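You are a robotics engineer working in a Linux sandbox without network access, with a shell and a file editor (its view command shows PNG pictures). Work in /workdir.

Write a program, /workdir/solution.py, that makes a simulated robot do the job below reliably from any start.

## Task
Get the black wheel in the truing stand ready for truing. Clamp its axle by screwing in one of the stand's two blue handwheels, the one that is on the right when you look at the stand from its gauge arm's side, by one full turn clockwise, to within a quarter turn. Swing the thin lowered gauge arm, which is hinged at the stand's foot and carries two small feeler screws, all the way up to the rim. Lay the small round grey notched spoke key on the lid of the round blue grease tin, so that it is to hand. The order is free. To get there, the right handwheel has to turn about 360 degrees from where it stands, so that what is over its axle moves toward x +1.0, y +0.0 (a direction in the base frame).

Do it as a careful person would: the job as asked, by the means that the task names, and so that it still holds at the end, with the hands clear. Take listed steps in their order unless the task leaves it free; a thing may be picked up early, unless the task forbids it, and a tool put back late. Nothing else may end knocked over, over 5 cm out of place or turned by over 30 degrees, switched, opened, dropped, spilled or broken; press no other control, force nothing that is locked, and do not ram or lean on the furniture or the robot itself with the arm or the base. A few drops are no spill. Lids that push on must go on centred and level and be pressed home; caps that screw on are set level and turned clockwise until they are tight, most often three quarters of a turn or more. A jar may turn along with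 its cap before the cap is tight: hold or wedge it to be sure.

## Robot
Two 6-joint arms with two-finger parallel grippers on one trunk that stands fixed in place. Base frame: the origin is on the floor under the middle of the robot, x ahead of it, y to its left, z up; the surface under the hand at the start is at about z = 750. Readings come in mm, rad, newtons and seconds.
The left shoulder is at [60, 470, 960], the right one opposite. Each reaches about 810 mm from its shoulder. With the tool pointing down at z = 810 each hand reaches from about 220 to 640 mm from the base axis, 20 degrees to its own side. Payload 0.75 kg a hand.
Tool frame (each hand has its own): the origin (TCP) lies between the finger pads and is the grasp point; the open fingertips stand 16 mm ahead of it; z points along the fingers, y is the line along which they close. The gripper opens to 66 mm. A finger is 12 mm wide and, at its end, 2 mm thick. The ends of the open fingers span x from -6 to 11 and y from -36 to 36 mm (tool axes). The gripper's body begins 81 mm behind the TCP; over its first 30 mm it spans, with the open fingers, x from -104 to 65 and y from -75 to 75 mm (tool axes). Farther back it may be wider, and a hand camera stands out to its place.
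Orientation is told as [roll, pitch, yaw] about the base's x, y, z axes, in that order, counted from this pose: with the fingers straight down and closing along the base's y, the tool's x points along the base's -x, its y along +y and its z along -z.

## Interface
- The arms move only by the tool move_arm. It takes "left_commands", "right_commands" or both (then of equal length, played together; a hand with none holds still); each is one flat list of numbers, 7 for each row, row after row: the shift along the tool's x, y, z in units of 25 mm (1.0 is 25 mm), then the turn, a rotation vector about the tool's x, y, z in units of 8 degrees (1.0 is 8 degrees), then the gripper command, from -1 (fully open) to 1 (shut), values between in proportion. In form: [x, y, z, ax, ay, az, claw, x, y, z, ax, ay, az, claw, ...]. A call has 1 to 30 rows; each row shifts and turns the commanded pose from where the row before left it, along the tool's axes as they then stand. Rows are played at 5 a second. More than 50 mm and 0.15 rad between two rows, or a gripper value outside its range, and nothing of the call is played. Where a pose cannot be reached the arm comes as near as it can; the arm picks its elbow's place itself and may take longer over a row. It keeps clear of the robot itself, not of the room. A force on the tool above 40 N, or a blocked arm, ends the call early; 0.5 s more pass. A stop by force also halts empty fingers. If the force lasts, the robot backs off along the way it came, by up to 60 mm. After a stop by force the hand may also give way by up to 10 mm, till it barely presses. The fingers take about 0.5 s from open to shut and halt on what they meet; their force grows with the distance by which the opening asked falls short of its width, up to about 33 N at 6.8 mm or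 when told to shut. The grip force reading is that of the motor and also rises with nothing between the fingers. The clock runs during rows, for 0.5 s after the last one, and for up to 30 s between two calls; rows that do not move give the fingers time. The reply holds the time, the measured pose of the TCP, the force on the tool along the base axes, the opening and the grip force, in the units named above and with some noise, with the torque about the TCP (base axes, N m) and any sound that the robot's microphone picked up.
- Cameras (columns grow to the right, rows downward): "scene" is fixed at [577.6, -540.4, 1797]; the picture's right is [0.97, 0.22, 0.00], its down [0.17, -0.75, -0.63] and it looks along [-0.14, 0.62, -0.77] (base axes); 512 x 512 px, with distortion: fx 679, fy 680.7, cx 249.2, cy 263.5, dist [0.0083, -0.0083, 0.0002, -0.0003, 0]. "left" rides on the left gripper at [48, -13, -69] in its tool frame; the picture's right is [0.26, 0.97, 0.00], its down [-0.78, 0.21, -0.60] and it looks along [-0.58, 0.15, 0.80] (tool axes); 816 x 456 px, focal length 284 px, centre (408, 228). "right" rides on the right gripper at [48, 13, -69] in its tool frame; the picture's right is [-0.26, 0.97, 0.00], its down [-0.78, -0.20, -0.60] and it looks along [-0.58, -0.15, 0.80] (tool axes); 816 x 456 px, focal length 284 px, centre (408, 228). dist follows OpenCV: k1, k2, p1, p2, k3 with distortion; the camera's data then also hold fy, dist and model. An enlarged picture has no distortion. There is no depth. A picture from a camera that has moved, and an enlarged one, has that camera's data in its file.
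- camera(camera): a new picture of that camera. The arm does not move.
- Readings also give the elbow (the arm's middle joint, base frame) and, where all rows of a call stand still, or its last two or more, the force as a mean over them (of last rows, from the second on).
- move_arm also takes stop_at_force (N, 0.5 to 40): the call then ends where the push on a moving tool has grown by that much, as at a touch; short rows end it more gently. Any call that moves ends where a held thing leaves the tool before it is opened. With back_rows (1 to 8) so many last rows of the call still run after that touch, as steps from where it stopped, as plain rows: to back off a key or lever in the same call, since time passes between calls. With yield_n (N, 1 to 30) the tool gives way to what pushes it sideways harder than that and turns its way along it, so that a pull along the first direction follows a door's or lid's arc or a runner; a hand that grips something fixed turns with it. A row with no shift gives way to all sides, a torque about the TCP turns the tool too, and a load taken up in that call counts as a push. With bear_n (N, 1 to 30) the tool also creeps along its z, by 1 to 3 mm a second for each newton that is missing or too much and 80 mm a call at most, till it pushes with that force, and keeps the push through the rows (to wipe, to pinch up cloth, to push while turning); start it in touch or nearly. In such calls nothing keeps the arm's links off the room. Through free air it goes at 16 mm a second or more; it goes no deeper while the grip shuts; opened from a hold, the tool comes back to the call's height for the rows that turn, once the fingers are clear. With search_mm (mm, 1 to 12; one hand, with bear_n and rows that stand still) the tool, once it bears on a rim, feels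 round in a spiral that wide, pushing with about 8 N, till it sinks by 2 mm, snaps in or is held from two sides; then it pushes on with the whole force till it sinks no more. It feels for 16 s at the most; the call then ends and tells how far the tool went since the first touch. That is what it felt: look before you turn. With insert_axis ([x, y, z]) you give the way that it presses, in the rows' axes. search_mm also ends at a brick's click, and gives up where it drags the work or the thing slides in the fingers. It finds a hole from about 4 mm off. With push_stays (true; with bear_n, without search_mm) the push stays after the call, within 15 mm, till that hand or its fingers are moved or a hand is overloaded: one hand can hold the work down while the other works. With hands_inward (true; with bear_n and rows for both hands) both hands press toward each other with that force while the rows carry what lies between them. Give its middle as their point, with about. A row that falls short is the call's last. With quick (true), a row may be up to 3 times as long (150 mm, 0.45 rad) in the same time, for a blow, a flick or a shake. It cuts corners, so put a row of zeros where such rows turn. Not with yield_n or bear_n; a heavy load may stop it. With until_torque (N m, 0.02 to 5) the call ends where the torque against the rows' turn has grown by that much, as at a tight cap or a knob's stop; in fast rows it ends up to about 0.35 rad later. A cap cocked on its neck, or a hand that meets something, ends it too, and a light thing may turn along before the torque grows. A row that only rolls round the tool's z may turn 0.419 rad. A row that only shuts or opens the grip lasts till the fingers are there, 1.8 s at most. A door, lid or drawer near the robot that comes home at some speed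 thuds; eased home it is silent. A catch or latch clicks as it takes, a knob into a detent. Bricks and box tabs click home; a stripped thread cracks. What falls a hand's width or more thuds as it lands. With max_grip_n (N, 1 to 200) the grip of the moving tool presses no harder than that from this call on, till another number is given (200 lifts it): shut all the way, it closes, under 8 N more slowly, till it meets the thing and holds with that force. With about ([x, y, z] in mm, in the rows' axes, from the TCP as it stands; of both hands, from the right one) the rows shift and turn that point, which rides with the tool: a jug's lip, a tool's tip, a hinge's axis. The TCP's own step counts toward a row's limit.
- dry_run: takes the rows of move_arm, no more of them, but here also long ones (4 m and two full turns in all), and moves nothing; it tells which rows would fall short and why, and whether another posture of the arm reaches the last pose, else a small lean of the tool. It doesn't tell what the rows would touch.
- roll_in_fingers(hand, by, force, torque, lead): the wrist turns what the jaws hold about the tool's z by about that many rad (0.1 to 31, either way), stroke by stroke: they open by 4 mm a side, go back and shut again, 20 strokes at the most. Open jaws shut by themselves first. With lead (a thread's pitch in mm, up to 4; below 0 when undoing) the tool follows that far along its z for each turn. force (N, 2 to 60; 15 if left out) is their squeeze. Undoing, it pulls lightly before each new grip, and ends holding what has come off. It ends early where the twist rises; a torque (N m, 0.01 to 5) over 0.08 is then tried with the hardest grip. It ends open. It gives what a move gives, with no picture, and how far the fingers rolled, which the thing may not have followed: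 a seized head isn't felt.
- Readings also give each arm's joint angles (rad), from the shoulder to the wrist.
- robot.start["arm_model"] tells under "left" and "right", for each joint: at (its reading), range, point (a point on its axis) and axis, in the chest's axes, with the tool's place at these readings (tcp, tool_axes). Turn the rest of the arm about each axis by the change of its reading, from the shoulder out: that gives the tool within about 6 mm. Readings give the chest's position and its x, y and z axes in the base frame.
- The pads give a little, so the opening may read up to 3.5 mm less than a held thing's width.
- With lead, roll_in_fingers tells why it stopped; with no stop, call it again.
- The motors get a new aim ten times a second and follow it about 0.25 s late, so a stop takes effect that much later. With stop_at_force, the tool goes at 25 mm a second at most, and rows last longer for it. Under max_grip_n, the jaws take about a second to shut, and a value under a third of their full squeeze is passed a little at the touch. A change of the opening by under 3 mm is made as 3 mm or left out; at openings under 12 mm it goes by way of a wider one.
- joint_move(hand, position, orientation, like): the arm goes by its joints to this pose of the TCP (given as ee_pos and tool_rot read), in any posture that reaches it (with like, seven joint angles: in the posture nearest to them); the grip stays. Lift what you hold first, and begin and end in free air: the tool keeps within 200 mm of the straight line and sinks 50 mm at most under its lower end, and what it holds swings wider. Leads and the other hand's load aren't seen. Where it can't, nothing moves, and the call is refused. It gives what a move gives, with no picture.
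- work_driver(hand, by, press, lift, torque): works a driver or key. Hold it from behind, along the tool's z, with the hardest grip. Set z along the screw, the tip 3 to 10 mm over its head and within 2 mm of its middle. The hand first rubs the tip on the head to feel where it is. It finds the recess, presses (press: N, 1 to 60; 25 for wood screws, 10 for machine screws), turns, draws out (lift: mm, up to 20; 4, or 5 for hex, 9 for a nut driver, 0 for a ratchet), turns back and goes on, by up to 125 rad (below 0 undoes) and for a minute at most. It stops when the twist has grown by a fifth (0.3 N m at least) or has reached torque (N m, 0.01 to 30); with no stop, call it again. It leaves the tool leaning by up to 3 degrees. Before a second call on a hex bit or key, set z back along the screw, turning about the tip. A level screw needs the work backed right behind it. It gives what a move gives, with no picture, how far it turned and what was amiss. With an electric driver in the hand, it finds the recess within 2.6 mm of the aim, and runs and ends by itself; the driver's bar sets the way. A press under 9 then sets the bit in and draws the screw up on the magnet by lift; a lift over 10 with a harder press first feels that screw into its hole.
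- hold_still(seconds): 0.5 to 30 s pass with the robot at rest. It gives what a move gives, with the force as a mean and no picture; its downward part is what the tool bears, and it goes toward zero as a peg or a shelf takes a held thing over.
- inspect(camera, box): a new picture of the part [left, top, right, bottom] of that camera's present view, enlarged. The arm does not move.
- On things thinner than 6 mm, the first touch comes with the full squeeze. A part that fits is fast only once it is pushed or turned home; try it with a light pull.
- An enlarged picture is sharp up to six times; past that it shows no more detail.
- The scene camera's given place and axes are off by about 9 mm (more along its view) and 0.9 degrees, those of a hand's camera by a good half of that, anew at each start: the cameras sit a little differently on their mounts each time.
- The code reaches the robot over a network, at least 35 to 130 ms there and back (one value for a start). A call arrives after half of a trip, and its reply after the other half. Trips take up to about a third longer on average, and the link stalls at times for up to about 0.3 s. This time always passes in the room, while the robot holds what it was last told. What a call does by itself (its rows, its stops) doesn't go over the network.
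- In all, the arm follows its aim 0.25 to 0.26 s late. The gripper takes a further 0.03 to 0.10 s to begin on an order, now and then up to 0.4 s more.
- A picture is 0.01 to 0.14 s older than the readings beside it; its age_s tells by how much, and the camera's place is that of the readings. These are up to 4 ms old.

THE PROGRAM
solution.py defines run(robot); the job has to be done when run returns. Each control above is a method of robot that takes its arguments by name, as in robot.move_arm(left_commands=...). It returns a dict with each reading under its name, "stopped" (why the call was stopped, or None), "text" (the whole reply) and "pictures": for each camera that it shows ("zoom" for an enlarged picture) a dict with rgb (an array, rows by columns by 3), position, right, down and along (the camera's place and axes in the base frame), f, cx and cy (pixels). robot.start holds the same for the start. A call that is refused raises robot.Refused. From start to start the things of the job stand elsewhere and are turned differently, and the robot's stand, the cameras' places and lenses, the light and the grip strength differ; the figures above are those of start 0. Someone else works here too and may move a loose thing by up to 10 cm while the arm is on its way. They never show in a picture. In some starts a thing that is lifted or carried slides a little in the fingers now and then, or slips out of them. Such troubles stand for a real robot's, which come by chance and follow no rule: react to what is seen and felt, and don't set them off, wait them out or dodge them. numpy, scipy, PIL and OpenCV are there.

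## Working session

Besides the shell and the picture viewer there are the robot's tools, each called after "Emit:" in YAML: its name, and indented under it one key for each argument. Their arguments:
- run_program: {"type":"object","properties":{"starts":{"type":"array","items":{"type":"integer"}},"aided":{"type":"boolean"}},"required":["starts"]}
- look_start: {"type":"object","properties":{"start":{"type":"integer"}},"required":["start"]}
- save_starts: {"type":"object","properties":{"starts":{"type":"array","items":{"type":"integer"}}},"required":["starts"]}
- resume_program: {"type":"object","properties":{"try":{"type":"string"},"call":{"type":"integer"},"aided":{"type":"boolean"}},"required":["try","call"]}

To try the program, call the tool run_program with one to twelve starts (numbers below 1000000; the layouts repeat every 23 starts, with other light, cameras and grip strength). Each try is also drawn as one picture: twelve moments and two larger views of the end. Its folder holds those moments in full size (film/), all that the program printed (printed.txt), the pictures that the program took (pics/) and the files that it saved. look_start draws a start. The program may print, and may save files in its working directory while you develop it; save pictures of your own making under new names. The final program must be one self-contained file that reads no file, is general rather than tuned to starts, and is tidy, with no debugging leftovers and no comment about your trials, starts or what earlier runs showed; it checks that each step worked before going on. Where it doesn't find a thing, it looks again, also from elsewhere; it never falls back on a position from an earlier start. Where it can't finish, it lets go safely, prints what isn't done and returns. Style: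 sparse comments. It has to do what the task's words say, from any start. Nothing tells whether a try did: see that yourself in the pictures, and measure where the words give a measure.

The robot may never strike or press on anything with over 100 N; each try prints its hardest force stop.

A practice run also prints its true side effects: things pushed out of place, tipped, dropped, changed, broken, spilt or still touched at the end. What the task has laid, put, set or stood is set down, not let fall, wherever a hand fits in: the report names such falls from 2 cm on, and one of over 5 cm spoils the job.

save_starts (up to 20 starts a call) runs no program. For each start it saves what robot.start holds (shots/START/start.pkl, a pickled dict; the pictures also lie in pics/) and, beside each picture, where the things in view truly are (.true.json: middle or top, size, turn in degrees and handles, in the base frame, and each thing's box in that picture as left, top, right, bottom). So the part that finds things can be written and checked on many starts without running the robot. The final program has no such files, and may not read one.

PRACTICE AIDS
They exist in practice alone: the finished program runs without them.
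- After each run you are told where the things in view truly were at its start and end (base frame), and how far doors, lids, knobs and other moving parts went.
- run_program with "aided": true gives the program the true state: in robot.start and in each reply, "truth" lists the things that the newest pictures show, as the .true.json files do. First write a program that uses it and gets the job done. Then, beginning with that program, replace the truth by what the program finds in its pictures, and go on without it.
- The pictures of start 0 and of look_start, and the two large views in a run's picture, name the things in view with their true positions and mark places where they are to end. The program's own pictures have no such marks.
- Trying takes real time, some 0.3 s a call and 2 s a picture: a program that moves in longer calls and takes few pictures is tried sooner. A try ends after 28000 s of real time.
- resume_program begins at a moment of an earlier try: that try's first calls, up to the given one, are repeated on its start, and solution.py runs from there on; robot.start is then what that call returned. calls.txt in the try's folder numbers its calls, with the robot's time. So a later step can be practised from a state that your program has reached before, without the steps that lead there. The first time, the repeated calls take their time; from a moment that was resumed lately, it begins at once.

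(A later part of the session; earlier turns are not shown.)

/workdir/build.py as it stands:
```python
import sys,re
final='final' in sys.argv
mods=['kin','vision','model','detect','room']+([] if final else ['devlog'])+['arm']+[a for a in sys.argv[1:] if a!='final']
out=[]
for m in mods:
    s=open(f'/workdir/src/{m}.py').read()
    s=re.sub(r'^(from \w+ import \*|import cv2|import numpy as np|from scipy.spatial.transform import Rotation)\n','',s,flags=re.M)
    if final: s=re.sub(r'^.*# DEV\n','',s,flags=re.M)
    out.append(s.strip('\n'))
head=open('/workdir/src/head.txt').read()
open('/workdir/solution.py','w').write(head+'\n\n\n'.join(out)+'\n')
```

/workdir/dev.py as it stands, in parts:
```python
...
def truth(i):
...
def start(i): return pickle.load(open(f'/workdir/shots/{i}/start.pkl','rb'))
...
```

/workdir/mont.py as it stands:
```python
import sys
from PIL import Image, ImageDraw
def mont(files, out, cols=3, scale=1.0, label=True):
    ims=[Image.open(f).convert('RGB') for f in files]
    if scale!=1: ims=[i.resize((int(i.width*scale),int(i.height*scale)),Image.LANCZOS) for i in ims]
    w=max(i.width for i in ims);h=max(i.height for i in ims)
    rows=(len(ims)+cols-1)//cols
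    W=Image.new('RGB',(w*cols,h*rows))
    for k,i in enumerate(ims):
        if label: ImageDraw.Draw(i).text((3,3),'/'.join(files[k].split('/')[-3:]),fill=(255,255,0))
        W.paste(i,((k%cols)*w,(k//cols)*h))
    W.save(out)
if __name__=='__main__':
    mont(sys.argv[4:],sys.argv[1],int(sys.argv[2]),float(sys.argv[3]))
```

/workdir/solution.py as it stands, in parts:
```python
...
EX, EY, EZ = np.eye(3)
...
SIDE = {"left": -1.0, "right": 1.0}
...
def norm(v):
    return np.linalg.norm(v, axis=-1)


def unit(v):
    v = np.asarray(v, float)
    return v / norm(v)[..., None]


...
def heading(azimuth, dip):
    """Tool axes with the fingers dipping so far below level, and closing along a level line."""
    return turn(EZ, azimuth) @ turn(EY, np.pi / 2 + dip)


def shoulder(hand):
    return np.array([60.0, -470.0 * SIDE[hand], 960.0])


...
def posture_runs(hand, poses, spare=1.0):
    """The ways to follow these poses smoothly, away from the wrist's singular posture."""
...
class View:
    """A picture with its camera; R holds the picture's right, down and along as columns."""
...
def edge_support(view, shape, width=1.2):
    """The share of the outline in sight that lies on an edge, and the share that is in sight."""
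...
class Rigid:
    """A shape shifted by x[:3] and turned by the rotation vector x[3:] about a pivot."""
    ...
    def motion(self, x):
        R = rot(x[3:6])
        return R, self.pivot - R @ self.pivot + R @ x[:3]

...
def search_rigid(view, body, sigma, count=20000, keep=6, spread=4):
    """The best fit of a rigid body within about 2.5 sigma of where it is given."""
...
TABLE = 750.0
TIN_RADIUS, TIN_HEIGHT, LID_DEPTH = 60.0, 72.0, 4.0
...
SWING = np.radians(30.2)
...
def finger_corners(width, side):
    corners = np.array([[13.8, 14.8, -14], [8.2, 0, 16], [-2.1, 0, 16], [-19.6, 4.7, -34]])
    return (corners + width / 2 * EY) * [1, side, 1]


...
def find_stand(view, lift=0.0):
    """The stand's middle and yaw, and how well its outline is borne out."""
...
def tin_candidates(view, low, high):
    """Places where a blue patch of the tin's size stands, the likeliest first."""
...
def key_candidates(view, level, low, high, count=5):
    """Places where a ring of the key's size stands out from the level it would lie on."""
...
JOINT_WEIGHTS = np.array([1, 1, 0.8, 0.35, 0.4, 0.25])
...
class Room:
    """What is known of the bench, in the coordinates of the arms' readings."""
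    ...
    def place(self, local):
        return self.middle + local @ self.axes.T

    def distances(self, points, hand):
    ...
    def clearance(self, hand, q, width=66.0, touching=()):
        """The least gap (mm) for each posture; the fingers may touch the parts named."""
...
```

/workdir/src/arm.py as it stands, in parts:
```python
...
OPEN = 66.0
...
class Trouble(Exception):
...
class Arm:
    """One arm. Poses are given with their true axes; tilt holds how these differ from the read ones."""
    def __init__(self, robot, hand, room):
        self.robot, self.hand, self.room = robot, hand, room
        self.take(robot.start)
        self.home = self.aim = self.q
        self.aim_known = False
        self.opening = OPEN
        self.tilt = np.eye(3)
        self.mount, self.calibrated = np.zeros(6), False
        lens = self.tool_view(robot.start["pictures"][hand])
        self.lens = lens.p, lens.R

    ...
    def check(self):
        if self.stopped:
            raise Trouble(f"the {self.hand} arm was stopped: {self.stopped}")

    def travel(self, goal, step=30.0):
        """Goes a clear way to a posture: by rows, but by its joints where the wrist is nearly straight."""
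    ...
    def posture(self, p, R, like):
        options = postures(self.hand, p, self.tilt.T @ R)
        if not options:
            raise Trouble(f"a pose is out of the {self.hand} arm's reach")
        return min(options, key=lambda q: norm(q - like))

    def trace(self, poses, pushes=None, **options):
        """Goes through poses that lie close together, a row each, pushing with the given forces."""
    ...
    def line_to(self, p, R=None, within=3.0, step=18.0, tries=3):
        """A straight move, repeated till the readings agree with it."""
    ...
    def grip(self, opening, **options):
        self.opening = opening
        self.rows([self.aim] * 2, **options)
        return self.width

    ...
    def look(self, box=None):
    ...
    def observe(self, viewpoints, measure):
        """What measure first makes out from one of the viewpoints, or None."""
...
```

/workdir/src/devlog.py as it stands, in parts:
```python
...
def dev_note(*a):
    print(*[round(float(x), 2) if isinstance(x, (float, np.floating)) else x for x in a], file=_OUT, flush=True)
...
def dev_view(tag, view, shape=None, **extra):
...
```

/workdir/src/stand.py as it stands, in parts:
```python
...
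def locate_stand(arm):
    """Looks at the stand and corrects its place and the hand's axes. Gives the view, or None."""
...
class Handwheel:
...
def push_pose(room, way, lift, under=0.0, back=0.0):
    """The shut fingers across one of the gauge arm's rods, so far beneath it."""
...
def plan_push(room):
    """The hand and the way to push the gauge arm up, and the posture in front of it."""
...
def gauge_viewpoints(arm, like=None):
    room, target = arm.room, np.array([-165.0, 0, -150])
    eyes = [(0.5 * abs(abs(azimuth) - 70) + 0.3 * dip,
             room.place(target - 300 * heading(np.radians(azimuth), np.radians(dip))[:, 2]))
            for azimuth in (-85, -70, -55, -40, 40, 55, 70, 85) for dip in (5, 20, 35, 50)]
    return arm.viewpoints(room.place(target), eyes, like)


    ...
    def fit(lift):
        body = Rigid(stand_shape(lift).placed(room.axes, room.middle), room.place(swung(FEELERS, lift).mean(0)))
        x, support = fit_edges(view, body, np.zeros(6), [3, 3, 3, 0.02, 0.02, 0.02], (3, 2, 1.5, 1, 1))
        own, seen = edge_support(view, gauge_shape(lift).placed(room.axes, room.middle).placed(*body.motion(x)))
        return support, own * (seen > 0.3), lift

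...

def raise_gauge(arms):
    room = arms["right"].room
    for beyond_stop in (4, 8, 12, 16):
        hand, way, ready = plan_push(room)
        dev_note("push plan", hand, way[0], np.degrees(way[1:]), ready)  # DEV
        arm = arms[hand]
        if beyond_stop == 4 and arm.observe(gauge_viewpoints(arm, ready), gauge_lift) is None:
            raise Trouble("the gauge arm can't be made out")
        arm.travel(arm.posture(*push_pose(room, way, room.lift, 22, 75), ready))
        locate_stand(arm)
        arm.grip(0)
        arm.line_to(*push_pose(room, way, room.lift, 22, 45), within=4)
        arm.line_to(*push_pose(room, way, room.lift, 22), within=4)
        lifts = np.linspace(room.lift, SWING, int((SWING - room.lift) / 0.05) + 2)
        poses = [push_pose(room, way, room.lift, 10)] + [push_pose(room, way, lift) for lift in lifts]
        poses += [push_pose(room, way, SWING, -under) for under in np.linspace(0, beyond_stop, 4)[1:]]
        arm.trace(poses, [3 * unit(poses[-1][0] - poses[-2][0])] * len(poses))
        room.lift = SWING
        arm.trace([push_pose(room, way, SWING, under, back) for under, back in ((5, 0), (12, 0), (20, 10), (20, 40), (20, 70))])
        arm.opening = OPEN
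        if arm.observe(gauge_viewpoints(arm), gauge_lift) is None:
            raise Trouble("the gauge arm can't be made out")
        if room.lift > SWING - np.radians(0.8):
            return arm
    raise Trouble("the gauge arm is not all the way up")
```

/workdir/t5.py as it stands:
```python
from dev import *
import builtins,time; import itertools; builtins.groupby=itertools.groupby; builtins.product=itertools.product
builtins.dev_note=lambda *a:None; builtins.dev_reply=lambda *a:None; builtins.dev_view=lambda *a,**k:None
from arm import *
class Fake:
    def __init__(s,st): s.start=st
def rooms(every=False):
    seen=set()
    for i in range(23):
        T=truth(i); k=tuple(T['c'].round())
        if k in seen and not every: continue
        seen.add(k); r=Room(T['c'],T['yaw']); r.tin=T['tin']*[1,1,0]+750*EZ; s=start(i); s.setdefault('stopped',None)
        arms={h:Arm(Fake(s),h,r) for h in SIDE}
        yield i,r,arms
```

```bash
cd /workdir && cat > src/key.py <<'EOF'
from stand import *

BENCH = np.array([170.0, -560]), np.array([720.0, 560])
KEY_OPENING = 58.0


def fit_thing(view, shape_at, foot, spread):
    """Where a round thing stands that is near this foot point, and how well its outline is borne out."""
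    body = Rigid(shape_at(foot), foot)
    x, support = search_rigid(view, body, [spread, spread, 12, 0.04, 0.04, 0.001], count=6000, keep=5, spread=3)
    dev_fit(view, body, x, support, foot)  # DEV
    return body.motion(x)[0] @ x[:3] + foot, support * min(1.0, 2 * edge_support(view, body(x))[1])


def sight_tin(view, near, reach):
    fits = [fit_thing(view, tin_shape, foot, 8) for foot in tin_candidates(view, near[:2] - reach, near[:2] + reach)]
    foot, support = max(fits, key=lambda fit: fit[1], default=(None, 0.0))
    return foot if support > 0.4 else None


def sight_key(view, near, reach):
    found = key_candidates(view, near[2], near[:2] - reach, near[:2] + reach, 3)
    dev_note("key candidates", [(f.round(), round(float(s), 2)) for f, s in found])  # DEV
    fits = [fit_thing(view, key_shape, foot, 3) for foot, score in found if score > 0.4 * found[0][1]]
    foot, support = max(fits, key=lambda fit: fit[1], default=(None, 0.0))
    return foot if support > 0.5 else None


def lid(tin):
    return tin + (TIN_HEIGHT - LID_DEPTH) * EZ


def downward_viewpoints(arm, target, distance=230.0):
    eyes = []
    for dip, azimuth in [(90, 0), *product((75, 60, 45), range(0, 360, 45))]:
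        line = target - np.outer(np.linspace(0.15, 1, 12), distance * heading(np.radians(azimuth), np.radians(dip))[:, 2])
        parts = arm.room.distances(line, arm.hand)
        if min(parts[name].min() for name in ("wheel", "tin") if name in parts) > 15:
            eyes.append((0.5 * (90 - dip), line[-1]))
    return arm.viewpoints(target, eyes)


def key_pose(foot, way, back=0.0):
    """The fingertips on either side of the key, down on what it lies on."""
    R = heading(*way)
    p = foot - R @ [3 + 8 * np.cos(way[1]), 0, 16]
    p[2] = foot[2] - (finger_corners(0, 1)[1:3] @ R[2]).min()
    return p - back * R[:, 2], R


def key_approaches(arm, foot, dip, least=10.0):
    """The clear ways down to the key's place at this dip: worth, way, and the posture above it."""
    room, found = arm.room, []
    touching = ("table", "tin") if foot[2] > TABLE + 40 else ("table",)
    for azimuth in np.radians(range(0, 360, 15)):
        way = azimuth, dip
        for run in posture_runs(arm.hand, [key_pose(foot, way, back) for back in (0, 30, 70, 115)], 0.7):
            gap = room.clearance(arm.hand, run, KEY_OPENING, touching).min()
            if gap > least:
                ease = 10 * min(np.abs(run[:, 4]).min(), 0.7) + 15 * min(run[:, 2].min(), 1.0) - norm(run[0, 3:])
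                found.append((min(gap, 35) + ease - 12 * abs(np.cos(dip)), way, run[2]))
    return found


def plan_carry(arms, key, target):
    """The arm, its way down to the key and the posture above it, such that it can also reach the target."""
    plans = []
    for arm, dip in product(arms.values(), np.radians([52, 60, 70, 80, 90, 102, 114, 124])):
        picks = key_approaches(arm, key, dip)
        for (worth, way, ready), (end_worth, _, end) in product(picks, key_approaches(arm, target, dip) if picks else []):
            plans.append((worth + 0.5 * end_worth - 10 * norm((end - ready) * JOINT_WEIGHTS), arm, way, ready))
    return max(plans, key=lambda plan: plan[0])[1:] if plans else None


class Key:
    """Finds the spoke key, takes it and lays it on the tin."""

    def __init__(self, robot, arms):
        self.robot, self.arms, self.room = robot, arms, arms["right"].room
        self.foot = self.holder = self.way = None

    def on_tin(self, foot):
        return norm((foot - self.room.tin)[:2]) < TIN_RADIUS and foot[2] > TABLE + 40

    def look_over(self, target, measure):
        """What measure makes out from above the target, with the nearer arm that can get there."""
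        middle = (target + self.room.tin) / 2 if self.room.tin is not None else target
        for arm in sorted(self.arms.values(), key=lambda arm: norm(middle - shoulder(arm.hand))):
            viewpoints = downward_viewpoints(arm, target)
            if viewpoints:
                make_way(self.arms, arm)
                return arm.observe(viewpoints[:1], measure)
        return None

    def bench_spots(self):
        spots = [self.room.place(np.array([u, v, 0])) for v in (130, -50, 320, -230) for u in (-260, -420)]
        return [np.array([x, y, TABLE]) for x, y, _ in spots if x > BENCH[0][0]]

    def find_tin(self, scene):
        for spot in tin_candidates(scene, *BENCH) + self.bench_spots():
            tin = self.look_over(lid(spot) + 20 * EZ, lambda arm: sight_tin(arm.look(), spot, 100))
            if tin is not None:
                self.room.tin = tin
                return
        raise Trouble("the grease tin can't be found")

    def sight(self, arm, spot):
        view = arm.look()
        tin = sight_tin(view, self.room.tin, 80)
        self.room.tin = self.room.tin if tin is None else tin
        foot = sight_key(view, spot, 170)
        return foot if foot is not None or tin is None else sight_key(view, lid(tin), 50)

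    def find(self):
        make_way(self.arms)
        scene = View(self.robot.camera(camera="scene")["pictures"]["scene"])
        guesses = [foot for foot, score in key_candidates(scene, TABLE, *BENCH, 2) if score > 0.1]
        dev_note("scene key", key_candidates(scene, TABLE, *BENCH, 4), "tin", tin_candidates(scene, *BENCH))  # DEV
        self.room.tin = next(iter(tin_candidates(scene, *BENCH)), self.room.tin)
        if self.room.tin is None:
            self.find_tin(scene)
        for spot in guesses + self.bench_spots():
            self.foot = self.look_over(spot, lambda arm: self.sight(arm, spot))
            if self.foot is not None:
                return
        raise Trouble("the spoke key can't be found")

    def pick(self):
        plan = plan_carry(self.arms, self.foot, lid(self.room.tin))
        if plan is None:
            raise Trouble("the spoke key is out of reach")
        arm, way, ready = plan
        dev_note("carry plan", arm.hand, np.degrees(way), ready)  # DEV
        make_way(self.arms, arm)
        arm.travel(ready)
        for back, reach in ((70, 110), (25, 25)):
            arm.line_to(*key_pose(self.foot, way, back))
            expected, self.foot = self.foot, sight_key(arm.look(), self.foot, reach)
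            if self.foot is None or norm(self.foot - expected) > 30:
                raise Trouble("the spoke key is not where it was")
            arm.opening = KEY_OPENING
        arm.line_to(*key_pose(self.foot + 8 * EZ, way), within=2, tries=2)
        arm.line(*key_pose(self.foot - 3 * EZ, way), step=5)
        arm.check()
        arm.grip(0)
        arm.line(*key_pose(self.foot, way, 25), step=8)
        if not 28 < arm.width < 39:
            raise Trouble("the spoke key is not in the fingers")
        self.holder, self.way = arm, way
        arm.line(*key_pose(self.foot, way, 115))
        arm.check()

    def carry_over(self, foot):
        arm = self.holder
        options = key_approaches(arm, foot, self.way[1])
        if not options:
            raise Trouble("the place for the spoke key is out of reach")
        _, self.way, ready = max(options, key=lambda option: option[0] - 20 * norm((option[2] - arm.q) * JOINT_WEIGHTS))
        arm.travel(ready)

    def set_down(self, foot):
        arm = self.holder
        arm.line_to(*key_pose(foot + 14 * EZ, self.way))
        arm.line(*key_pose(foot - 4 * EZ, self.way), step=5)
        arm.check()
        arm.grip(KEY_OPENING)
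        self.holder, self.foot = None, foot
        arm.line(*key_pose(foot + 15 * EZ, self.way), step=8)
        arm.opening = OPEN
        arm.line(*key_pose(foot, self.way, 80))

    def lay_on_tin(self):
        if self.holder is None:
            self.find()
            self.pick()
        arm = self.holder
        for _ in range(3):
            expected = self.room.tin
            self.carry_over(lid(expected))
            tin = sight_tin(arm.look(), expected, 120)
            if tin is None:
                raise Trouble("the grease tin is not where it was")
            self.room.tin = tin
            if norm(tin - expected) < 30:
                break
        self.set_down(lid(tin))
        view = arm.look()
        tin, self.foot = sight_tin(view, tin, 40), sight_key(view, lid(tin), 60)
        dev_note("laid", tin, self.foot)  # DEV
        if tin is None or self.foot is None or norm((self.foot - tin)[:2]) > 30:
            raise Trouble("the spoke key is not on the lid")
EOF
cat > src/main.py <<'EOF'
from key import *


def run(robot):
    scene = View(robot.start["pictures"]["scene"])
    middle, yaw, support = find_stand(scene)
    room = Room(middle, yaw)
    room.tin = next(iter(tin_candidates(scene, *BENCH)), None)
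    arms = {hand: Arm(robot, hand, room) for hand in SIDE}
    raise_gauge(arms)
    Key(robot, arms).lay_on_tin()
    make_way(arms)
EOF
python3 - <<'EOF'
s=open('src/stand.py').read()
a=s.index('def raise_gauge')
s=s[:a]+'''def raise_gauge(arms):
    room = arms["right"].room
    for beyond_stop in (4, 8, 12, 16):
        way, ready = plan_push(room)
        dev_note("push plan", way[0], np.degrees(way[1:]), ready)  # DEV
        arm = arms[way[0]]
        make_way(arms, arm)
        if beyond_stop == 4 and arm.observe(gauge_viewpoints(arm, ready), gauge_lift) is None:
            raise Trouble("the gauge arm can't be made out")
        arm.travel(arm.posture(*push_pose(room, way, room.lift, 18, 70), ready))
        locate_stand(arm)
        arm.grip(0)
        arm.line_to(*push_pose(room, way, room.lift, 18, 40), within=4)
        arm.line_to(*push_pose(room, way, room.lift, 18), within=4)
        lifts = np.linspace(room.lift, SWING, int((SWING - room.lift) / 0.05) + 2)
        poses = [push_pose(room, way, room.lift, 9)] + [push_pose(room, way, lift) for lift in lifts]
        poses += [push_pose(room, way, SWING, -under) for under in np.linspace(0, beyond_stop, 4)[1:]]
        arm.trace(poses, [3 * unit(poses[-1][0] - poses[-2][0])] * len(poses))
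        room.lift = SWING
        arm.trace([push_pose(room, way, SWING, under, back) for under, back in ((5, 0), (12, 0), (20, 10), (20, 40), (20, 70))])
        arm.opening = OPEN
        if arm.observe(gauge_viewpoints(arm), gauge_lift) is None:
            raise Trouble("the gauge arm can't be made out")
        if room.lift > SWING - np.radians(0.8):
            return arm
    raise Trouble("the gauge arm is not all the way up")
'''
open('src/stand.py','w').write(s)
s=open('src/arm.py').read()
s+='''

def make_way(arms, working=None):
    """Takes every arm but the working one back to its place of rest."""
    for arm in arms.values():
        if arm is not working and np.abs(arm.q - arm.home).max() > 0.1:
            arm.travel(arm.home)
'''
open('src/arm.py','w').write(s)
s=open('src/devlog.py').read()
s+='''def dev_fit(view, body, x, support, foot):
    dev_view("fit", view, body(x), foot=foot, x=x, support=support, n=len(body.shape.centre))
    dev_note("  fit", len(body.shape.centre), foot, x[:3], np.degrees(x[3:5]), support, edge_support(view, body(x))[1])
'''
open('src/devlog.py','w').write(s)
EOF
python3 build.py stand key main && python3 -c "import ast;ast.parse(open('solution.py').read())" && cat > t11.py <<'EOF'
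from t5 import *
from key import *
for i,r,A in rooms(True):
    t=time.time(); r.lift=SWING; T=truth(i); k=T['key']*[1,1,0]+750*EZ
    pl=plan_carry(A,k,lid(r.tin))
    if pl is None: print(i,'none'); continue
    arm,way,q=pl; t=time.time()-t
    g=[r.clearance(arm.hand,arm.posture(*key_pose(k,way,b),q),KEY_OPENING,('table',))[0] for b in (0,30,70,115)]
    vp=downward_viewpoints(arm,k)
    print(i,arm.hand,np.degrees(way),q,np.round(g),len(vp),vp[:1],round(t,1))
EOF
python3 t11.py
```

```text
0 left [180. 114.] [ 1.09  0.65  1.44 -0.48  0.9  -1.78] [49. 66. 66. 77.] 3 [array([0.64, 0.44, 1.86, 1.12, 0.8 , 0.18])] 0.4
1 left [180. 114.] [ 1.07  0.6   1.55 -0.49  0.85 -1.77] [49. 46. 37. 32.] 3 [array([ 1.17,  0.39,  1.9 , -1.33,  0.65, -1.63])] 0.3
2 left [ 0. 80.] [ 0.78  0.36  1.87 -0.17  0.79  0.9 ] [46. 52. 46. 35.] 3 [array([0.44, 0.28, 1.93, 0.82, 0.88, 1.13])] 0.4
3 left [315.  80.] [ 1.19  0.78  1.13 -0.08  1.08  0.44] [40. 52. 64. 81.] 3 [array([0.99, 0.64, 1.31, 0.67, 0.9 , 1.59])] 0.5
4 left [315.  90.] [ 0.89  0.21  2.11 -0.    0.82  0.1 ] [35. 47. 60. 77.] 3 [array([0.55, 0.18, 2.01, 0.64, 1.25, 0.68])] 0.4
5 right [ 90. 114.] [ 0.83  0.58  1.57 -0.29  1.32 -0.62] [36. 41. 49. 59.] 3 [array([ 0.9 ,  0.65,  1.37, -0.37,  1.8 , -0.39])] 0.3
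6 left [300.  90.] [ 0.93  0.58  1.48  0.    1.08 -0.12] [51. 67. 59. 47.] 3 [array([0.69, 0.4 , 1.7 , 0.76, 0.96, 1.21])] 0.5
7 left [300.  90.] [ 1.01  0.51  1.6   0.    1.02 -0.04] [56. 68. 80. 80.] 3 [array([0.8 , 0.23, 2.  , 0.85, 0.65, 1.39])] 0.5
8 left [ 60. 102.] [1.11 0.83 1.04 0.19 1.16 2.09] [39. 49. 63. 83.] 3 [array([1.04, 0.64, 1.32, 0.67, 0.86, 1.62])] 0.5
9 left [75. 90.] [ 0.85  0.63  1.4  -0.    1.12  2.16] [37. 48. 43. 40.] 3 [array([0.65, 0.38, 1.73, 0.76, 0.83, 1.39])] 0.5
10 left [210. 102.] [ 0.99  0.84  1.03 -0.22  1.27 -1.56] [39. 48. 61. 79.] 3 [array([0.81, 0.45, 1.64, 0.45, 0.48, 2.19])] 0.4
11 left [330. 114.] [0.9  0.53 1.67 0.16 1.34 0.31] [38. 50. 64. 76.] 3 [array([0.75, 0.33, 1.84, 0.5 , 1.42, 0.46])] 0.4
12 left [345. 114.] [0.82 0.49 1.74 0.23 1.28 0.45] [42. 63. 79. 85.] 3 [array([0.73, 0.32, 1.86, 0.49, 1.42, 0.44])] 0.5
13 left [315.  90.] [ 1.12  0.64  1.38 -0.    1.13  0.33] [38. 50. 63. 80.] 3 [array([0.89, 0.49, 1.62, 0.76, 0.99, 1.16])] 0.6
14 left [300.  90.] [ 1.03  0.63  1.39  0.    1.12 -0.01] [66. 78. 86. 74.] 3 [array([0.91, 0.27, 1.93, 0.69, 0.46, 1.83])] 0.5
15 right [ 75. 114.] [ 0.67  0.51  1.71 -0.26  1.28 -0.52] [39. 44. 41. 35.] 3 [array([ 0.98,  0.37,  1.95, -0.75,  1.42, -0.82])] 0.3
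16 left [90. 90.] [ 0.82  0.78  1.12 -0.    1.25  2.39] [20. 23. 30. 21.] 3 [array([0.67, 0.47, 1.62, 0.69, 0.68, 1.67])] 0.3
17 left [270. 102.] [ 0.8   0.37  1.88 -0.17  1.05 -0.68] [36. 44. 59. 81.] 3 [array([0.35, 0.24, 1.99, 0.66, 1.2 , 0.7 ])] 0.5
18 right [ 75. 114.] [ 0.95  0.68  1.39 -0.14  1.47 -0.31] [49. 77. 92. 97.] 3 [array([ 1.11,  0.42,  1.74, -0.59,  1.33, -1.15])] 0.3
19 left [180. 114.] [ 1.03  0.71  1.33 -0.45  0.92 -1.87] [43. 52. 44. 39.] 3 [array([ 1.14,  0.57,  1.59, -1.15,  0.82, -1.65])] 0.3
20 left [  0. 102.] [1.03 0.68 1.33 0.19 1.25 0.96] [38. 59. 93. 87.] 3 [array([0.88, 0.41, 1.7 , 0.76, 0.99, 1.16])] 0.6
21 left [300.  90.] [ 1.03  0.57  1.5   0.    1.07 -0.01] [56. 68. 80. 94.] 3 [array([0.79, 0.44, 1.66, 0.74, 1.06, 1.1 ])] 0.5
22 left [300.  90.] [ 1.03  0.62  1.4   0.    1.11 -0.02] [ 66.  79.  90. 110.] 3 [array([0.79, 0.48, 1.6 , 0.73, 1.07, 1.11])] 0.6
```

Emit:
run_program:
  starts: [0,5]
  aided: true

```text
start 0: the program crashed; ended at 90 s after 38 calls; force stops 0; side effects: none; picture: runs/017_start0/film.png
truly, at the start (base frame, mm): right handwheel middle [656.0, -133.0, 1092.0], turned to -360.0 degrees (shut 2160.0, open -3240.0); gauge arm middle [512.0, 26.0, 856.0], turned to 30.2 degrees (shut 0.0, open 32.0); round spoke key middle [401.0, 35.0, 753.0], turned -174.0 degrees; blue grease tin middle [382.0, 310.0, 786.0], turned 16.0 degrees
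truly, at the end (base frame, mm): right handwheel middle [657.0, -133.0, 1092.0], turned to -360.0 degrees (shut 2160.0, open -3240.0); gauge arm middle [543.0, 23.0, 924.0], turned to -4.3 degrees (shut 0.0, open 32.0); round spoke key middle [401.0, 35.0, 753.0], turned -174.0 degrees; blue grease tin middle [382.0, 310.0, 786.0], turned 16.0 degrees; right feeler screw middle [480.0, -37.0, 1034.0], turned to -0.0 degrees (shut 2160.0, open -1440.0); spoke nipple middle [481.0, 9.0, 1016.0], turned to -40.0 degrees (shut 720.0, open -900.0); spoke nipple middle [504.0, 14.0, 979.0], turned to -15.0 degrees (shut 720.0, open -900.0); spoke nipple middle [467.0, 10.0, 1057.0], turned to -220.0 degrees (shut 720.0, open -900.0); spoke nipple middle [463.0, 5.0, 1100.0], turned to -75.0 degrees (shut 720.0, open -900.0); left feeler screw middle [479.0, 57.0, 1039.0], turned to 0.0 degrees (shut 2160.0, open -1440.0); spoke nipple middle [468.0, 7.0, 1143.0], turned to -20.0 degrees (shut 720.0, open -900.0); narrow clear bag middle [544.0, 146.0, 772.0]; spoke nipple middle [483.0, 2.0, 1184.0], turned to -270.0 degrees (shut 720.0, open -900.0); right axle cup middle [657.0, -73.0, 1095.0], slid to -2.0 (shut 12.0, open -18.0)
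truly, parts that move: right handwheel turns from 2160 (shut) to -3240 (open) degrees: -360 at the start, -360 to -360 on the way, -360 at the end; gauge arm turns from 0 (shut) to 32 (open) degrees: 30.2 at the start, -4.3 to 30.2 on the way, -4.3 at the end; left handwheel turns from 540 (shut) to -5400 (open) degrees: 0 at the start, 0 to 0 on the way, 0 at the end; left axle cup slides from 3 (shut) to -30 (open) mm: 0 at the start, 0 to 0 on the way, 0 at the end; hub flanges turns from 0 (shut) to 4 (open) degrees: -0.3 at the start, -0.3 to -0.3 on the way, -0.3 at the end; black bicycle wheel axle turns from 0 (shut) to 360 (open) degrees: 0.8 at the start, -0 to 0.8 on the way, -0 at the end; wheel hub turns from 0 (shut) to 4 (open) degrees: 0.4 at the start, 0.4 to 0.4 on the way, 0.4 at the end; spoke nipple turns from 720 (shut) to -900 (open) degrees: -60 at the start, -60 to -60 on the way, -60 at the end
Traceback (most recent call last):
  File "solution.py", line 1350, in run
    Key(robot, arms).lay_on_tin()
    ~~~~~~~~~~~~~~~~~~~~~~~~~~~^^
  File "solution.py", line 1323, in lay_on_tin
    self.find()
    ~~~~~~~~~^^
  File "solution.py", line 1275, in find
    raise Trouble("the spoke key can't be found")
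<run_path>.Trouble: the spoke key can't be found

start 5: the program crashed; ended at 74 s after 27 calls; force stops 0; side effects: none; picture: runs/017_start5/film.png
truly, at the start (base frame, mm): right handwheel middle [370.0, -558.0, 1092.0], turned to -360.0 degrees (shut 2160.0, open -3240.0); gauge arm middle [380.0, -343.0, 856.0], turned to 30.2 degrees (shut 0.0, open 32.0); round spoke key middle [374.0, -242.0, 753.0], turned 166.0 degrees; blue grease tin middle [511.0, -11.0, 786.0], turned -87.0 degrees; spare bronze wheel middle [56.0, -867.0, 825.0], turned -123.0 degrees; wheel hub middle [56.0, -867.0, 825.0], turned to -0.2 degrees (shut 0.0, open 4.0); spare bronze wheel axle middle [56.0, -867.0, 825.0], turned to 0.1 degrees (shut 0.0, open 360.0); hub flanges middle [56.0, -867.0, 825.0], turned to -0.2 degrees (shut 0.0, open 4.0); black bicycle wheel middle [469.0, -459.0, 1098.0], turned 44.0 degrees; black bicycle wheel axle middle [469.0, -459.0, 1098.0], turned to 0.8 degrees (shut 0.0, open 360.0); hub flanges middle [469.0, -459.0, 1098.0], turned to -0.3 degrees (shut 0.0, open 4.0); wheel hub middle [469.0, -459.0, 1098.0], turned to 0.4 degrees (shut 0.0, open 4.0)
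truly, at the end (base frame, mm): right handwheel middle [370.0, -556.0, 1092.0], turned to -360.0 degrees (shut 2160.0, open -3240.0); gauge arm middle [401.0, -366.0, 924.0], turned to -3.8 degrees (shut 0.0, open 32.0); round spoke key middle [374.0, -242.0, 753.0], turned 166.0 degrees; blue grease tin middle [511.0, -11.0, 786.0], turned -87.0 degrees; narrow clear bag middle [489.0, -280.0, 772.0]; right feeler screw middle [312.0, -362.0, 1033.0], turned to -0.0 degrees (shut 2160.0, open -1440.0); truing stand middle [498.0, -449.0, 937.0], turned -135.0 degrees; left handwheel middle [578.0, -350.0, 1106.0], turned to 0.0 degrees (shut 540.0, open -5400.0); black bicycle wheel axle middle [469.0, -458.0, 1098.0], turned to -0.3 degrees (shut 0.0, open 360.0); hub flanges middle [469.0, -458.0, 1098.0], turned to -0.3 degrees (shut 0.0, open 4.0); wheel hub middle [469.0, -458.0, 1098.0], turned to 0.4 degrees (shut 0.0, open 4.0); black bicycle wheel middle [469.0, -458.0, 1098.0], turned 20.0 degrees; purple hanger packet middle [741.0, -245.0, 758.0], turned 141.0 degrees; thick cardboard core middle [240.0, -608.0, 787.0], turned -135.0 degrees; pipe wrench middle [444.0, -618.0, 763.0], turned 148.0 degrees; curved tyre lever middle [583.0, -591.0, 756.0], turned 117.0 degrees
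truly, parts that move: right handwheel turns from 2160 (shut) to -3240 (open) degrees: -360 at the start, -360 to -360 on the way, -360 at the end; gauge arm turns from 0 (shut) to 32 (open) degrees: 30.2 at the start, -4.4 to 30.5 on the way, -3.8 at the end; wheel hub turns from 0 (shut) to 4 (open) degrees: -0.2 at the start, -0.2 to -0.2 on the way, -0.2 at the end; spare bronze wheel axle turns from 0 (shut) to 360 (open) degrees: 0.1 at the start, 0.1 to 0.1 on the way, 0.1 at the end; hub flanges turns from 0 (shut) to 4 (open) degrees: -0.2 at the start, -0.2 to -0.2 on the way, -0.2 at the end; black bicycle wheel axle turns from 0 (shut) to 360 (open) degrees: 0.8 at the start, -0.3 to 0.8 on the way, -0.3 at the end; hub flanges turns from 0 (shut) to 4 (open) degrees: -0.3 at the start, -0.3 to -0.3 on the way, -0.3 at the end; wheel hub turns from 0 (shut) to 4 (open) degrees: 0.4 at the start, 0.4 to 0.4 on the way, 0.4 at the end
Traceback (most recent call last):
  File "solution.py", line 1350, in run
    Key(robot, arms).lay_on_tin()
    ~~~~~~~~~~~~~~~~~~~~~~~~~~~^^
  File "solution.py", line 1324, in lay_on_tin
    self.pick()
    ~~~~~~~~~^^
  File "solution.py", line 1289, in pick
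    raise Trouble("the spoke key is not where it was")
<run_path>.Trouble: the spoke key is not where it was
```

```bash
cd /workdir && cut -c1-220 runs/017_start0/dev.txt | head -120
```

```text
    l 0.0 [ 300.6  470.3 1157.7] lag 0 F [ 0. -0.  0.] w 65.9  
TRUE right handwheel -360.0
TRUE gauge arm 30.2
TRUE round spoke key [401.0, 35.0, 753.0]
TRUE blue grease tin [382.0, 310.0, 786.0]
mount [-10.5   1.8   2.9] 0.89
    r 0.0 [ 300.3 -469.7 1158.3] lag 0 F [ 0. -1.  1.] w 65.9  
mount [ 2.4 -7.6 -3.7] 0.95
push plan left [-100.   16.    0.] [ 0.4  0.7  1.7 -1.6 -1.2  0.7]
route 1 [190.8  99.8]
    l 6.0 [ 319.2  478.4 1152.7] lag [-2.  2. -3.  1. 10. -4.] F [1. 1. 7.] w 65.9  
    l 10.5 [ 614.7  468.4 1149.3] lag [ -1.   4.  -4.  19.  13. -18.] F [ 1. -1.  4.] w 65.9  
    l 11.4 [ 621.8  454.7 1147.5] lag [  0.   3.   0. -18.  13.  18.] F [ 2. -2.  5.] w 65.9  
    l 12.6 [ 636.7  373.2 1123.3] lag [-2.  5. -2.  5.  9. -0.] F [ 1. -2.  4.] w 65.9  
    l 16.4 [418.4 217.2 974.3] lag [-4.  6. -2. -1. 10. -5.] F [ 3. -0.  4.] w 65.9  
  arrived [-1.5  4.2  0.9 -3.2  7.  -2.7] [ 0.9  0.6 -3.2]
view 1 stand
stand fit [ -6.7 -11.8  -0.1] [-1.3 -0.8 -2.5] 0.74 0.56 1
  middle [ 642.5    4.8 1098.3] tilt [1.3 0.8 2.5]
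view 2 gauge
gauge at 30.36 0.71 [62. 66. 69. 72. 73. 73. 74. 73. 72. 69. 66. 60. 57.]
route 3 [97.4 85.7 51.6 32.2]
    l 22.1 [424.6 117.3 854.4] lag [ -4.   0.  18. -12.  -4.   6.] F [-11.   6.   6.] w 65.9  
  arrived [-1.1 -1.7  3.1 -9.7 -0.5  4.2] [-1.8  1.3 -1. ]
view 3 stand
stand fit [-3.2 -1.9  5.7] [-0.8 -0.4 -1.1] 0.68 0.47 1
  middle [ 639.3    2.9 1104.1] tilt [0.8 0.4 1.1]
    l 24.7 [426.6 116.5 853.6] lag [-4.  4. 14. -5.  1. -6.] F [1. 2. 2.] w 0.0  
    l 25.7 [417.3  86.  852.4] lag [ -3.   3.  14. -11.  -2.  -5.] F [-12.   8.   6.] w 0.0  
      off [-0.9  0.3 -0.4] [ 0.2 -0.1 -0.3]
    l 26.9 [411.1  48.  840.9] lag [-3.  4. 15. -6. -2. -2.] F [-12.   9.   6.] w 0.0  
      off [-0.5  0.2 -0.9] [0.1 0.2 0.1]
    l 30.7 [461.8  46.4 963.7] lag [ -2.   3.  20. -10.   4.   0.] F [-12.   8.   3.] w 0.0  
TRUE gauge arm -4.3
      off [4.3 4.4 0.6] [ 0.3 -0.3  0.7]
    l 32.3 [451.5 107.8 967.1] lag [ 6. 46. -9. -4. 11.  6.] F [16. -8. -5.] w 0.0  
      off [ 0.9 -1.2 -0.1] [ 0.3 -0.2  0.1]
route 1 [ 44.2 104. ]
    l 35.2 [407.1 203.9 984.1] lag [ 2. 34. -1. -5.  8. -2.] F [15. -4. -5.] w 65.9  
  arrived [-1.3 -7.8  2.1 -7.3  4.6  0.3] [-0.5  1.1  1. ]
view 4 stand
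stand fit [18.4 -1.3 11.9] [-0.5  3.4 -2.4] 0.56 0.58 2
  middle [ 657.7    1.6 1116. ] tilt [ 1.3 -3.   3.5]
view 5 gauge
gauge at -0.62 0.63 [55. 56. 59. 59. 59. 58. 56. 53. 49. 46. 44. 44. 44.]
route 1 [105.8 190.8]
    l 42.0 [ 626.6  346.2 1122.1] lag [  0.  42.   6. -40.  -4.  39.] F [ 1.  0. -6.] w 65.9  
    l 43.0 [ 629.3  380.8 1135.5] lag [ 3. 39. 14.  1. -6. -1.] F [ 3.  2. -4.] w 65.9  
    l 44.2 [ 608.7  461.3 1153.2] lag [ 0. 37. 15.  5. -8. -9.] F [ 1.  0. -8.] w 65.9  
    l 49.0 [ 299.2  470.8 1160. ] lag [ 1. 20. 14. -2. -4.  6.] F [ 1. -1. -9.] w 65.9  
  arrived [-1.5 -8.6 -0.5 -0.5 -1.1  3.7] [-1.5  0.5  2.2]
scene key [(array([393.5,  38.5, 750. ]), np.float32(0.32224667)), (array([546.5, 284.5, 750. ]), np.float32(0.12457734)), (array([539. , 422.5, 750. ]), np.float32(0.08910607)), (array([ 182., -104.,  750.]), np.float32
route 1 [190.5  70.4]
    l 54.6 [368.8  68.2 879.4] lag [-3.  4. -0. -5.  5. -7.] F [ 4. -1.  6.] w 65.9  
  arrived [ 0.2  1.5  2.6 -2.6  2.4 -4.6] [-1.5  0.8 -1.7]
key candidates [(array([405.,  34., 750.]), 0.45), (array([292.,  34., 750.]), 0.02), (array([328., -98., 750.]), 0.0)]
view 6 fit
  fit 84 [405.   33.5 750. ] [-3.4 -4.2 -0.3] [ 0.3 -1.4] 0.49 1.0
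route 1 [71.5 48.3]
    l 58.2 [544.8 287.6 885.8] lag [ 4.  6. 14.  7.  3. -9.] F [-15.   3.   2.] w 65.9  
  arrived [ 1.   2.2 -0.9  5.1 -1.6 -7.5] [ 0.2 -0.8 -0.3]
key candidates [(array([730., 347., 750.]), 0.11), (array([688., 342., 750.]), 0.09), (array([518., 425., 750.]), 0.01)]
view 7 fit
  fit 84 [730.5 347.  750. ] [ 0.3  3.3 12.6] [0. 2.] 0.41 1.0
view 8 fit
  fit 84 [688.5 342.5 750. ] [ -0.3   1.9 -16.9] [ 0.8 -0.1] 0.45 0.85
route 3 [47.9 59.3 78.4 75.7]
    l 63.1 [396.4 135.7 881.9] lag [-0.  8.  1. -7. -3. 10.] F [ 2. -2.  2.] w 65.9  
  arrived [ 2.9  6.   3.7 -4.6  0.4  8.3] [-2.6  0.5 -4.2]
key candidates [(array([406.,  32., 750.]), 0.47), (array([213.,  14., 750.]), 0.02), (array([453.,  -9., 750.]), 0.0)]
view 9 fit
  fit 84 [406.1  31.7 750. ] [-3.5 -4.8 -4.6] [ 0.6 -0.4] 0.41 1.0
route 1 [71.8 68.2]
    l 65.7 [266.  108.4 881.8] lag [ -2.   0.  20.   5. -12.  -2.] F [-10.  10.   0.] w 65.9  
  arrived [  0.2  -3.8   4.5   3.4  -8.5 -10.8] [ 0.3 -0.5  0.3]
key candidates [(array([194.,  91., 750.]), 0.18), (array([195., 118., 750.]), 0.09), (array([287., 246., 750.]), 0.03)]
view 10 fit
  fit 84 [193.6  91.5 750. ] [  1.2   1.  -14. ] [-0.1  0.9] 0.22 1.0
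view 11 fit
  fit 84 [195.1 118.5 750. ] [ 0.3 -0.3  7.9] [ 0.5 -0.1] 0.23 1.0
route 1 [68.4 82.5]
    l 69.3 [331.4 -43.7 867.1] lag [ -6.   4.  16.  15.  12. -11.] F [-8. 15.  3.] w 65.9  
  arrived [-3.1  2.6  0.2 13.1  9.  -9.1] [-0.7  1.6 -2.2]
key candidates [(array([406.,  23., 750.]), 0.4), (array([ 324., -118.,  750.]), 0.01), (array([213., -61., 750.]), 0.0)]
view 12 fit
  fit 84 [406.3  22.9 750. ] [-1.2  0.8 -3.2] [ 0.4 -2.2] 0.46 1.0
route 1 [83.8 70.8]
    l 72.6 [271.2 -43.7 882.2] lag [ -2.  39.   7.  -2. -10. -13.] F [  9. -16.  -5.] w 65.9  
  arrived [  3.5  -6.7   9.6  -0.3  -6.8 -10.8] [-1.9  0.8  0.7]
key candidates [(array([195.,   9., 750.]), 0.09), (array([ 92., -72., 750.]), 0.06), (array([ 212., -228.,  750.]), 0.02)]
view 13 fit
  fit 84 [195.3   9.2 750. ] [ 1.6 -1.8 -3.9] [0.2 1.6] 0.32 1.0
view 14 fit
  fit 84 [ 91.8 -71.8 750. ] [  0.7   2.5 -11.5] [ 0.1 -0.2] 0.12 0.82
route 1 [69.4 64.9]
    l 78.0 [243.6 319.1 886.3] lag [ 6. 34. -7.  2. -8.  7.] F [11. -6. -5.] w 65.9  
  arrived [ 2.5 -0.7 -4.5 -0.4 -5.2  4.8] [ 2.  -1.3  0.2]
view 15 fit
  fit 128 [374. 300. 750.] [13.2  2.5  4. ] [-1.1 -3.7] 0.73 0.41
key candidates [(array([195., 305., 750.]), 0.09), (array([228., 445., 750.]), 0.05), (array([280., 254., 750.]), 0.05)]
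view 16 fit
  fit 84 [194.8 305.2 750. ] [-3.6 -0.8  6.9] [1.1 0.8] 0.26 1.0
view 17 fit
  fit 84 [227.8 444.7 750. ] [-1.8  1.8 24.2] [ 0.  -0.1] 0.16 1.0
view 18 fit
  fit 84 [280.3 254.2 750. ] [-2.7 -4.2  7.3] [0.9 0.1] 0.09 0.88
key candidates []
route 3 [66.7 70.7 61.4 54. ]
    l 85.6 [ 349.9 -174.8  862. ] lag [-4.  7. 18. -5. 15.  0.] F [-10.  18.   4.] w 65.9  
  arrived [-1.   4.7  2.8 -2.6 11.6  2.1] [-2.1  1.8 -5.3]
key candidates [(array([ 501., -346.,  750.]), 0.03), (array([ 221., -143.,  750.]), 0.02), (array([ 455., -142.,  750.]), 0.01)]
view 19 fit
  fit 84 [ 501.  -345.9  750. ] [ -1.1  -0.2 -10.3] [-1.2 -1.2] 0.14 1.0
view 20 fit
  fit 84 [ 220.5 -143.4  750. ] [  2.4   1.  -10.5] [ 0.2 -0.1] 0.06 1.0
route 1 [56.2 70. ]
    l 89.4 [ 284.6 -173.3  857.8] lag [ -3.   9.  10.  -8.  -4. -10.] F [-4.  8.  4.] w 65.9  
  arrived [ 0.6  4.1 12.7 -5.5 -0.6 -7.9] [-2.   3.3 -8.3]
key candidates [(array([ 323., -112.,  750.]), 0.01), (array([ 398., -334.,  750.]), 0.01), (array([ 275., -373.,  750.]), 0.01)]
view 21 fit
```

View /workdir/runs/017_start0/film.png

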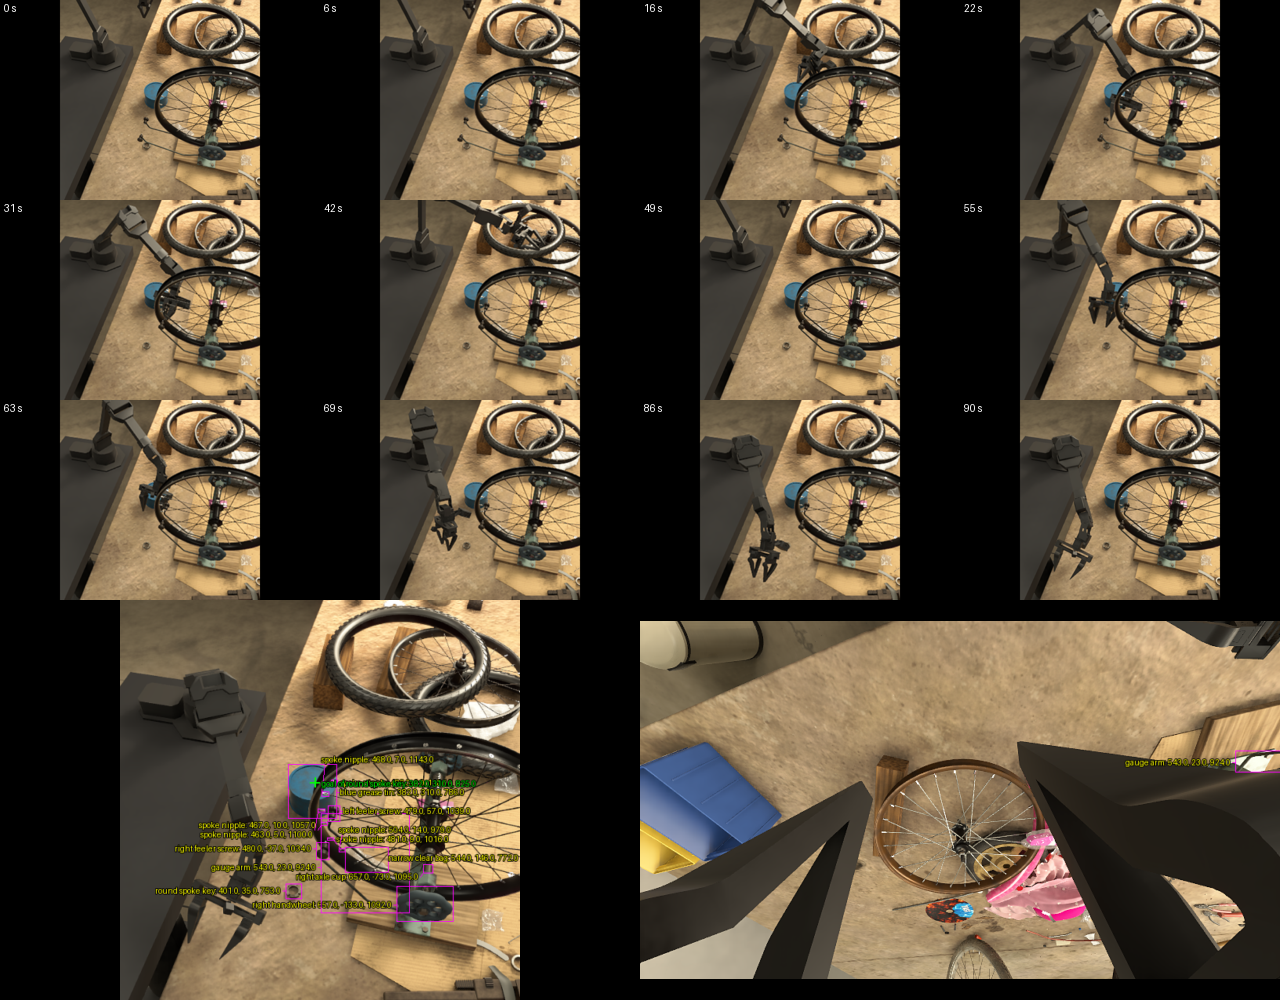

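```bash
cd /workdir
grep -n "fit \|view\|TRUE" runs/017_start5/dev.txt | cut -c1-150; python3 mont.py o.png 2 1 runs/017_start0/v03_stand.jpg runs/017_start0/v05_gauge.jpg runs/017_start0/v06_fit.jpg runs/017_start0/v15_fit.jpg runs/017_start5/v02*.jpg runs/017_start5/v03*.jpg
```

```text
2:TRUE right handwheel -360.0
3:TRUE gauge arm 30.2
4:TRUE round spoke key [374.0, -242.0, 753.0]
5:TRUE blue grease tin [511.0, -11.0, 786.0]
17:view 1 stand
18:stand fit [20.2  4.6  0.2] [ 0.1 -2.6 -1.5] 0.71 0.52 1
20:view 2 gauge
25:view 3 stand
26:stand fit [ -0.   -3.9 -11.3] [-2.7  0.7 -1.9] 0.61 0.39 2
32:TRUE gauge arm 30.5
35:TRUE gauge arm -4.4
38:TRUE gauge arm -3.8
43:view 4 stand
44:stand fit [  6.9 -13.5  25.9] [-1.1  0.1  0.8] 0.4 0.54 2
48:view 5 stand
49:stand fit [6.  4.7 6. ] [-2.  -4.1 -1.1] 0.43 0.53 2
51:view 6 gauge
65:view 7 fit
66:  fit 84 [ 366.  -251.5  750. ] [-1.3 -1.3 -3. ] [-1.4 -1. ] 0.59 1.0
72:view 8 fit
73:  fit 84 [ 370.2 -250.4  747. ] [-3.2 -0.5  2.9] [-0.7 -2.1] 0.44 1.0
```

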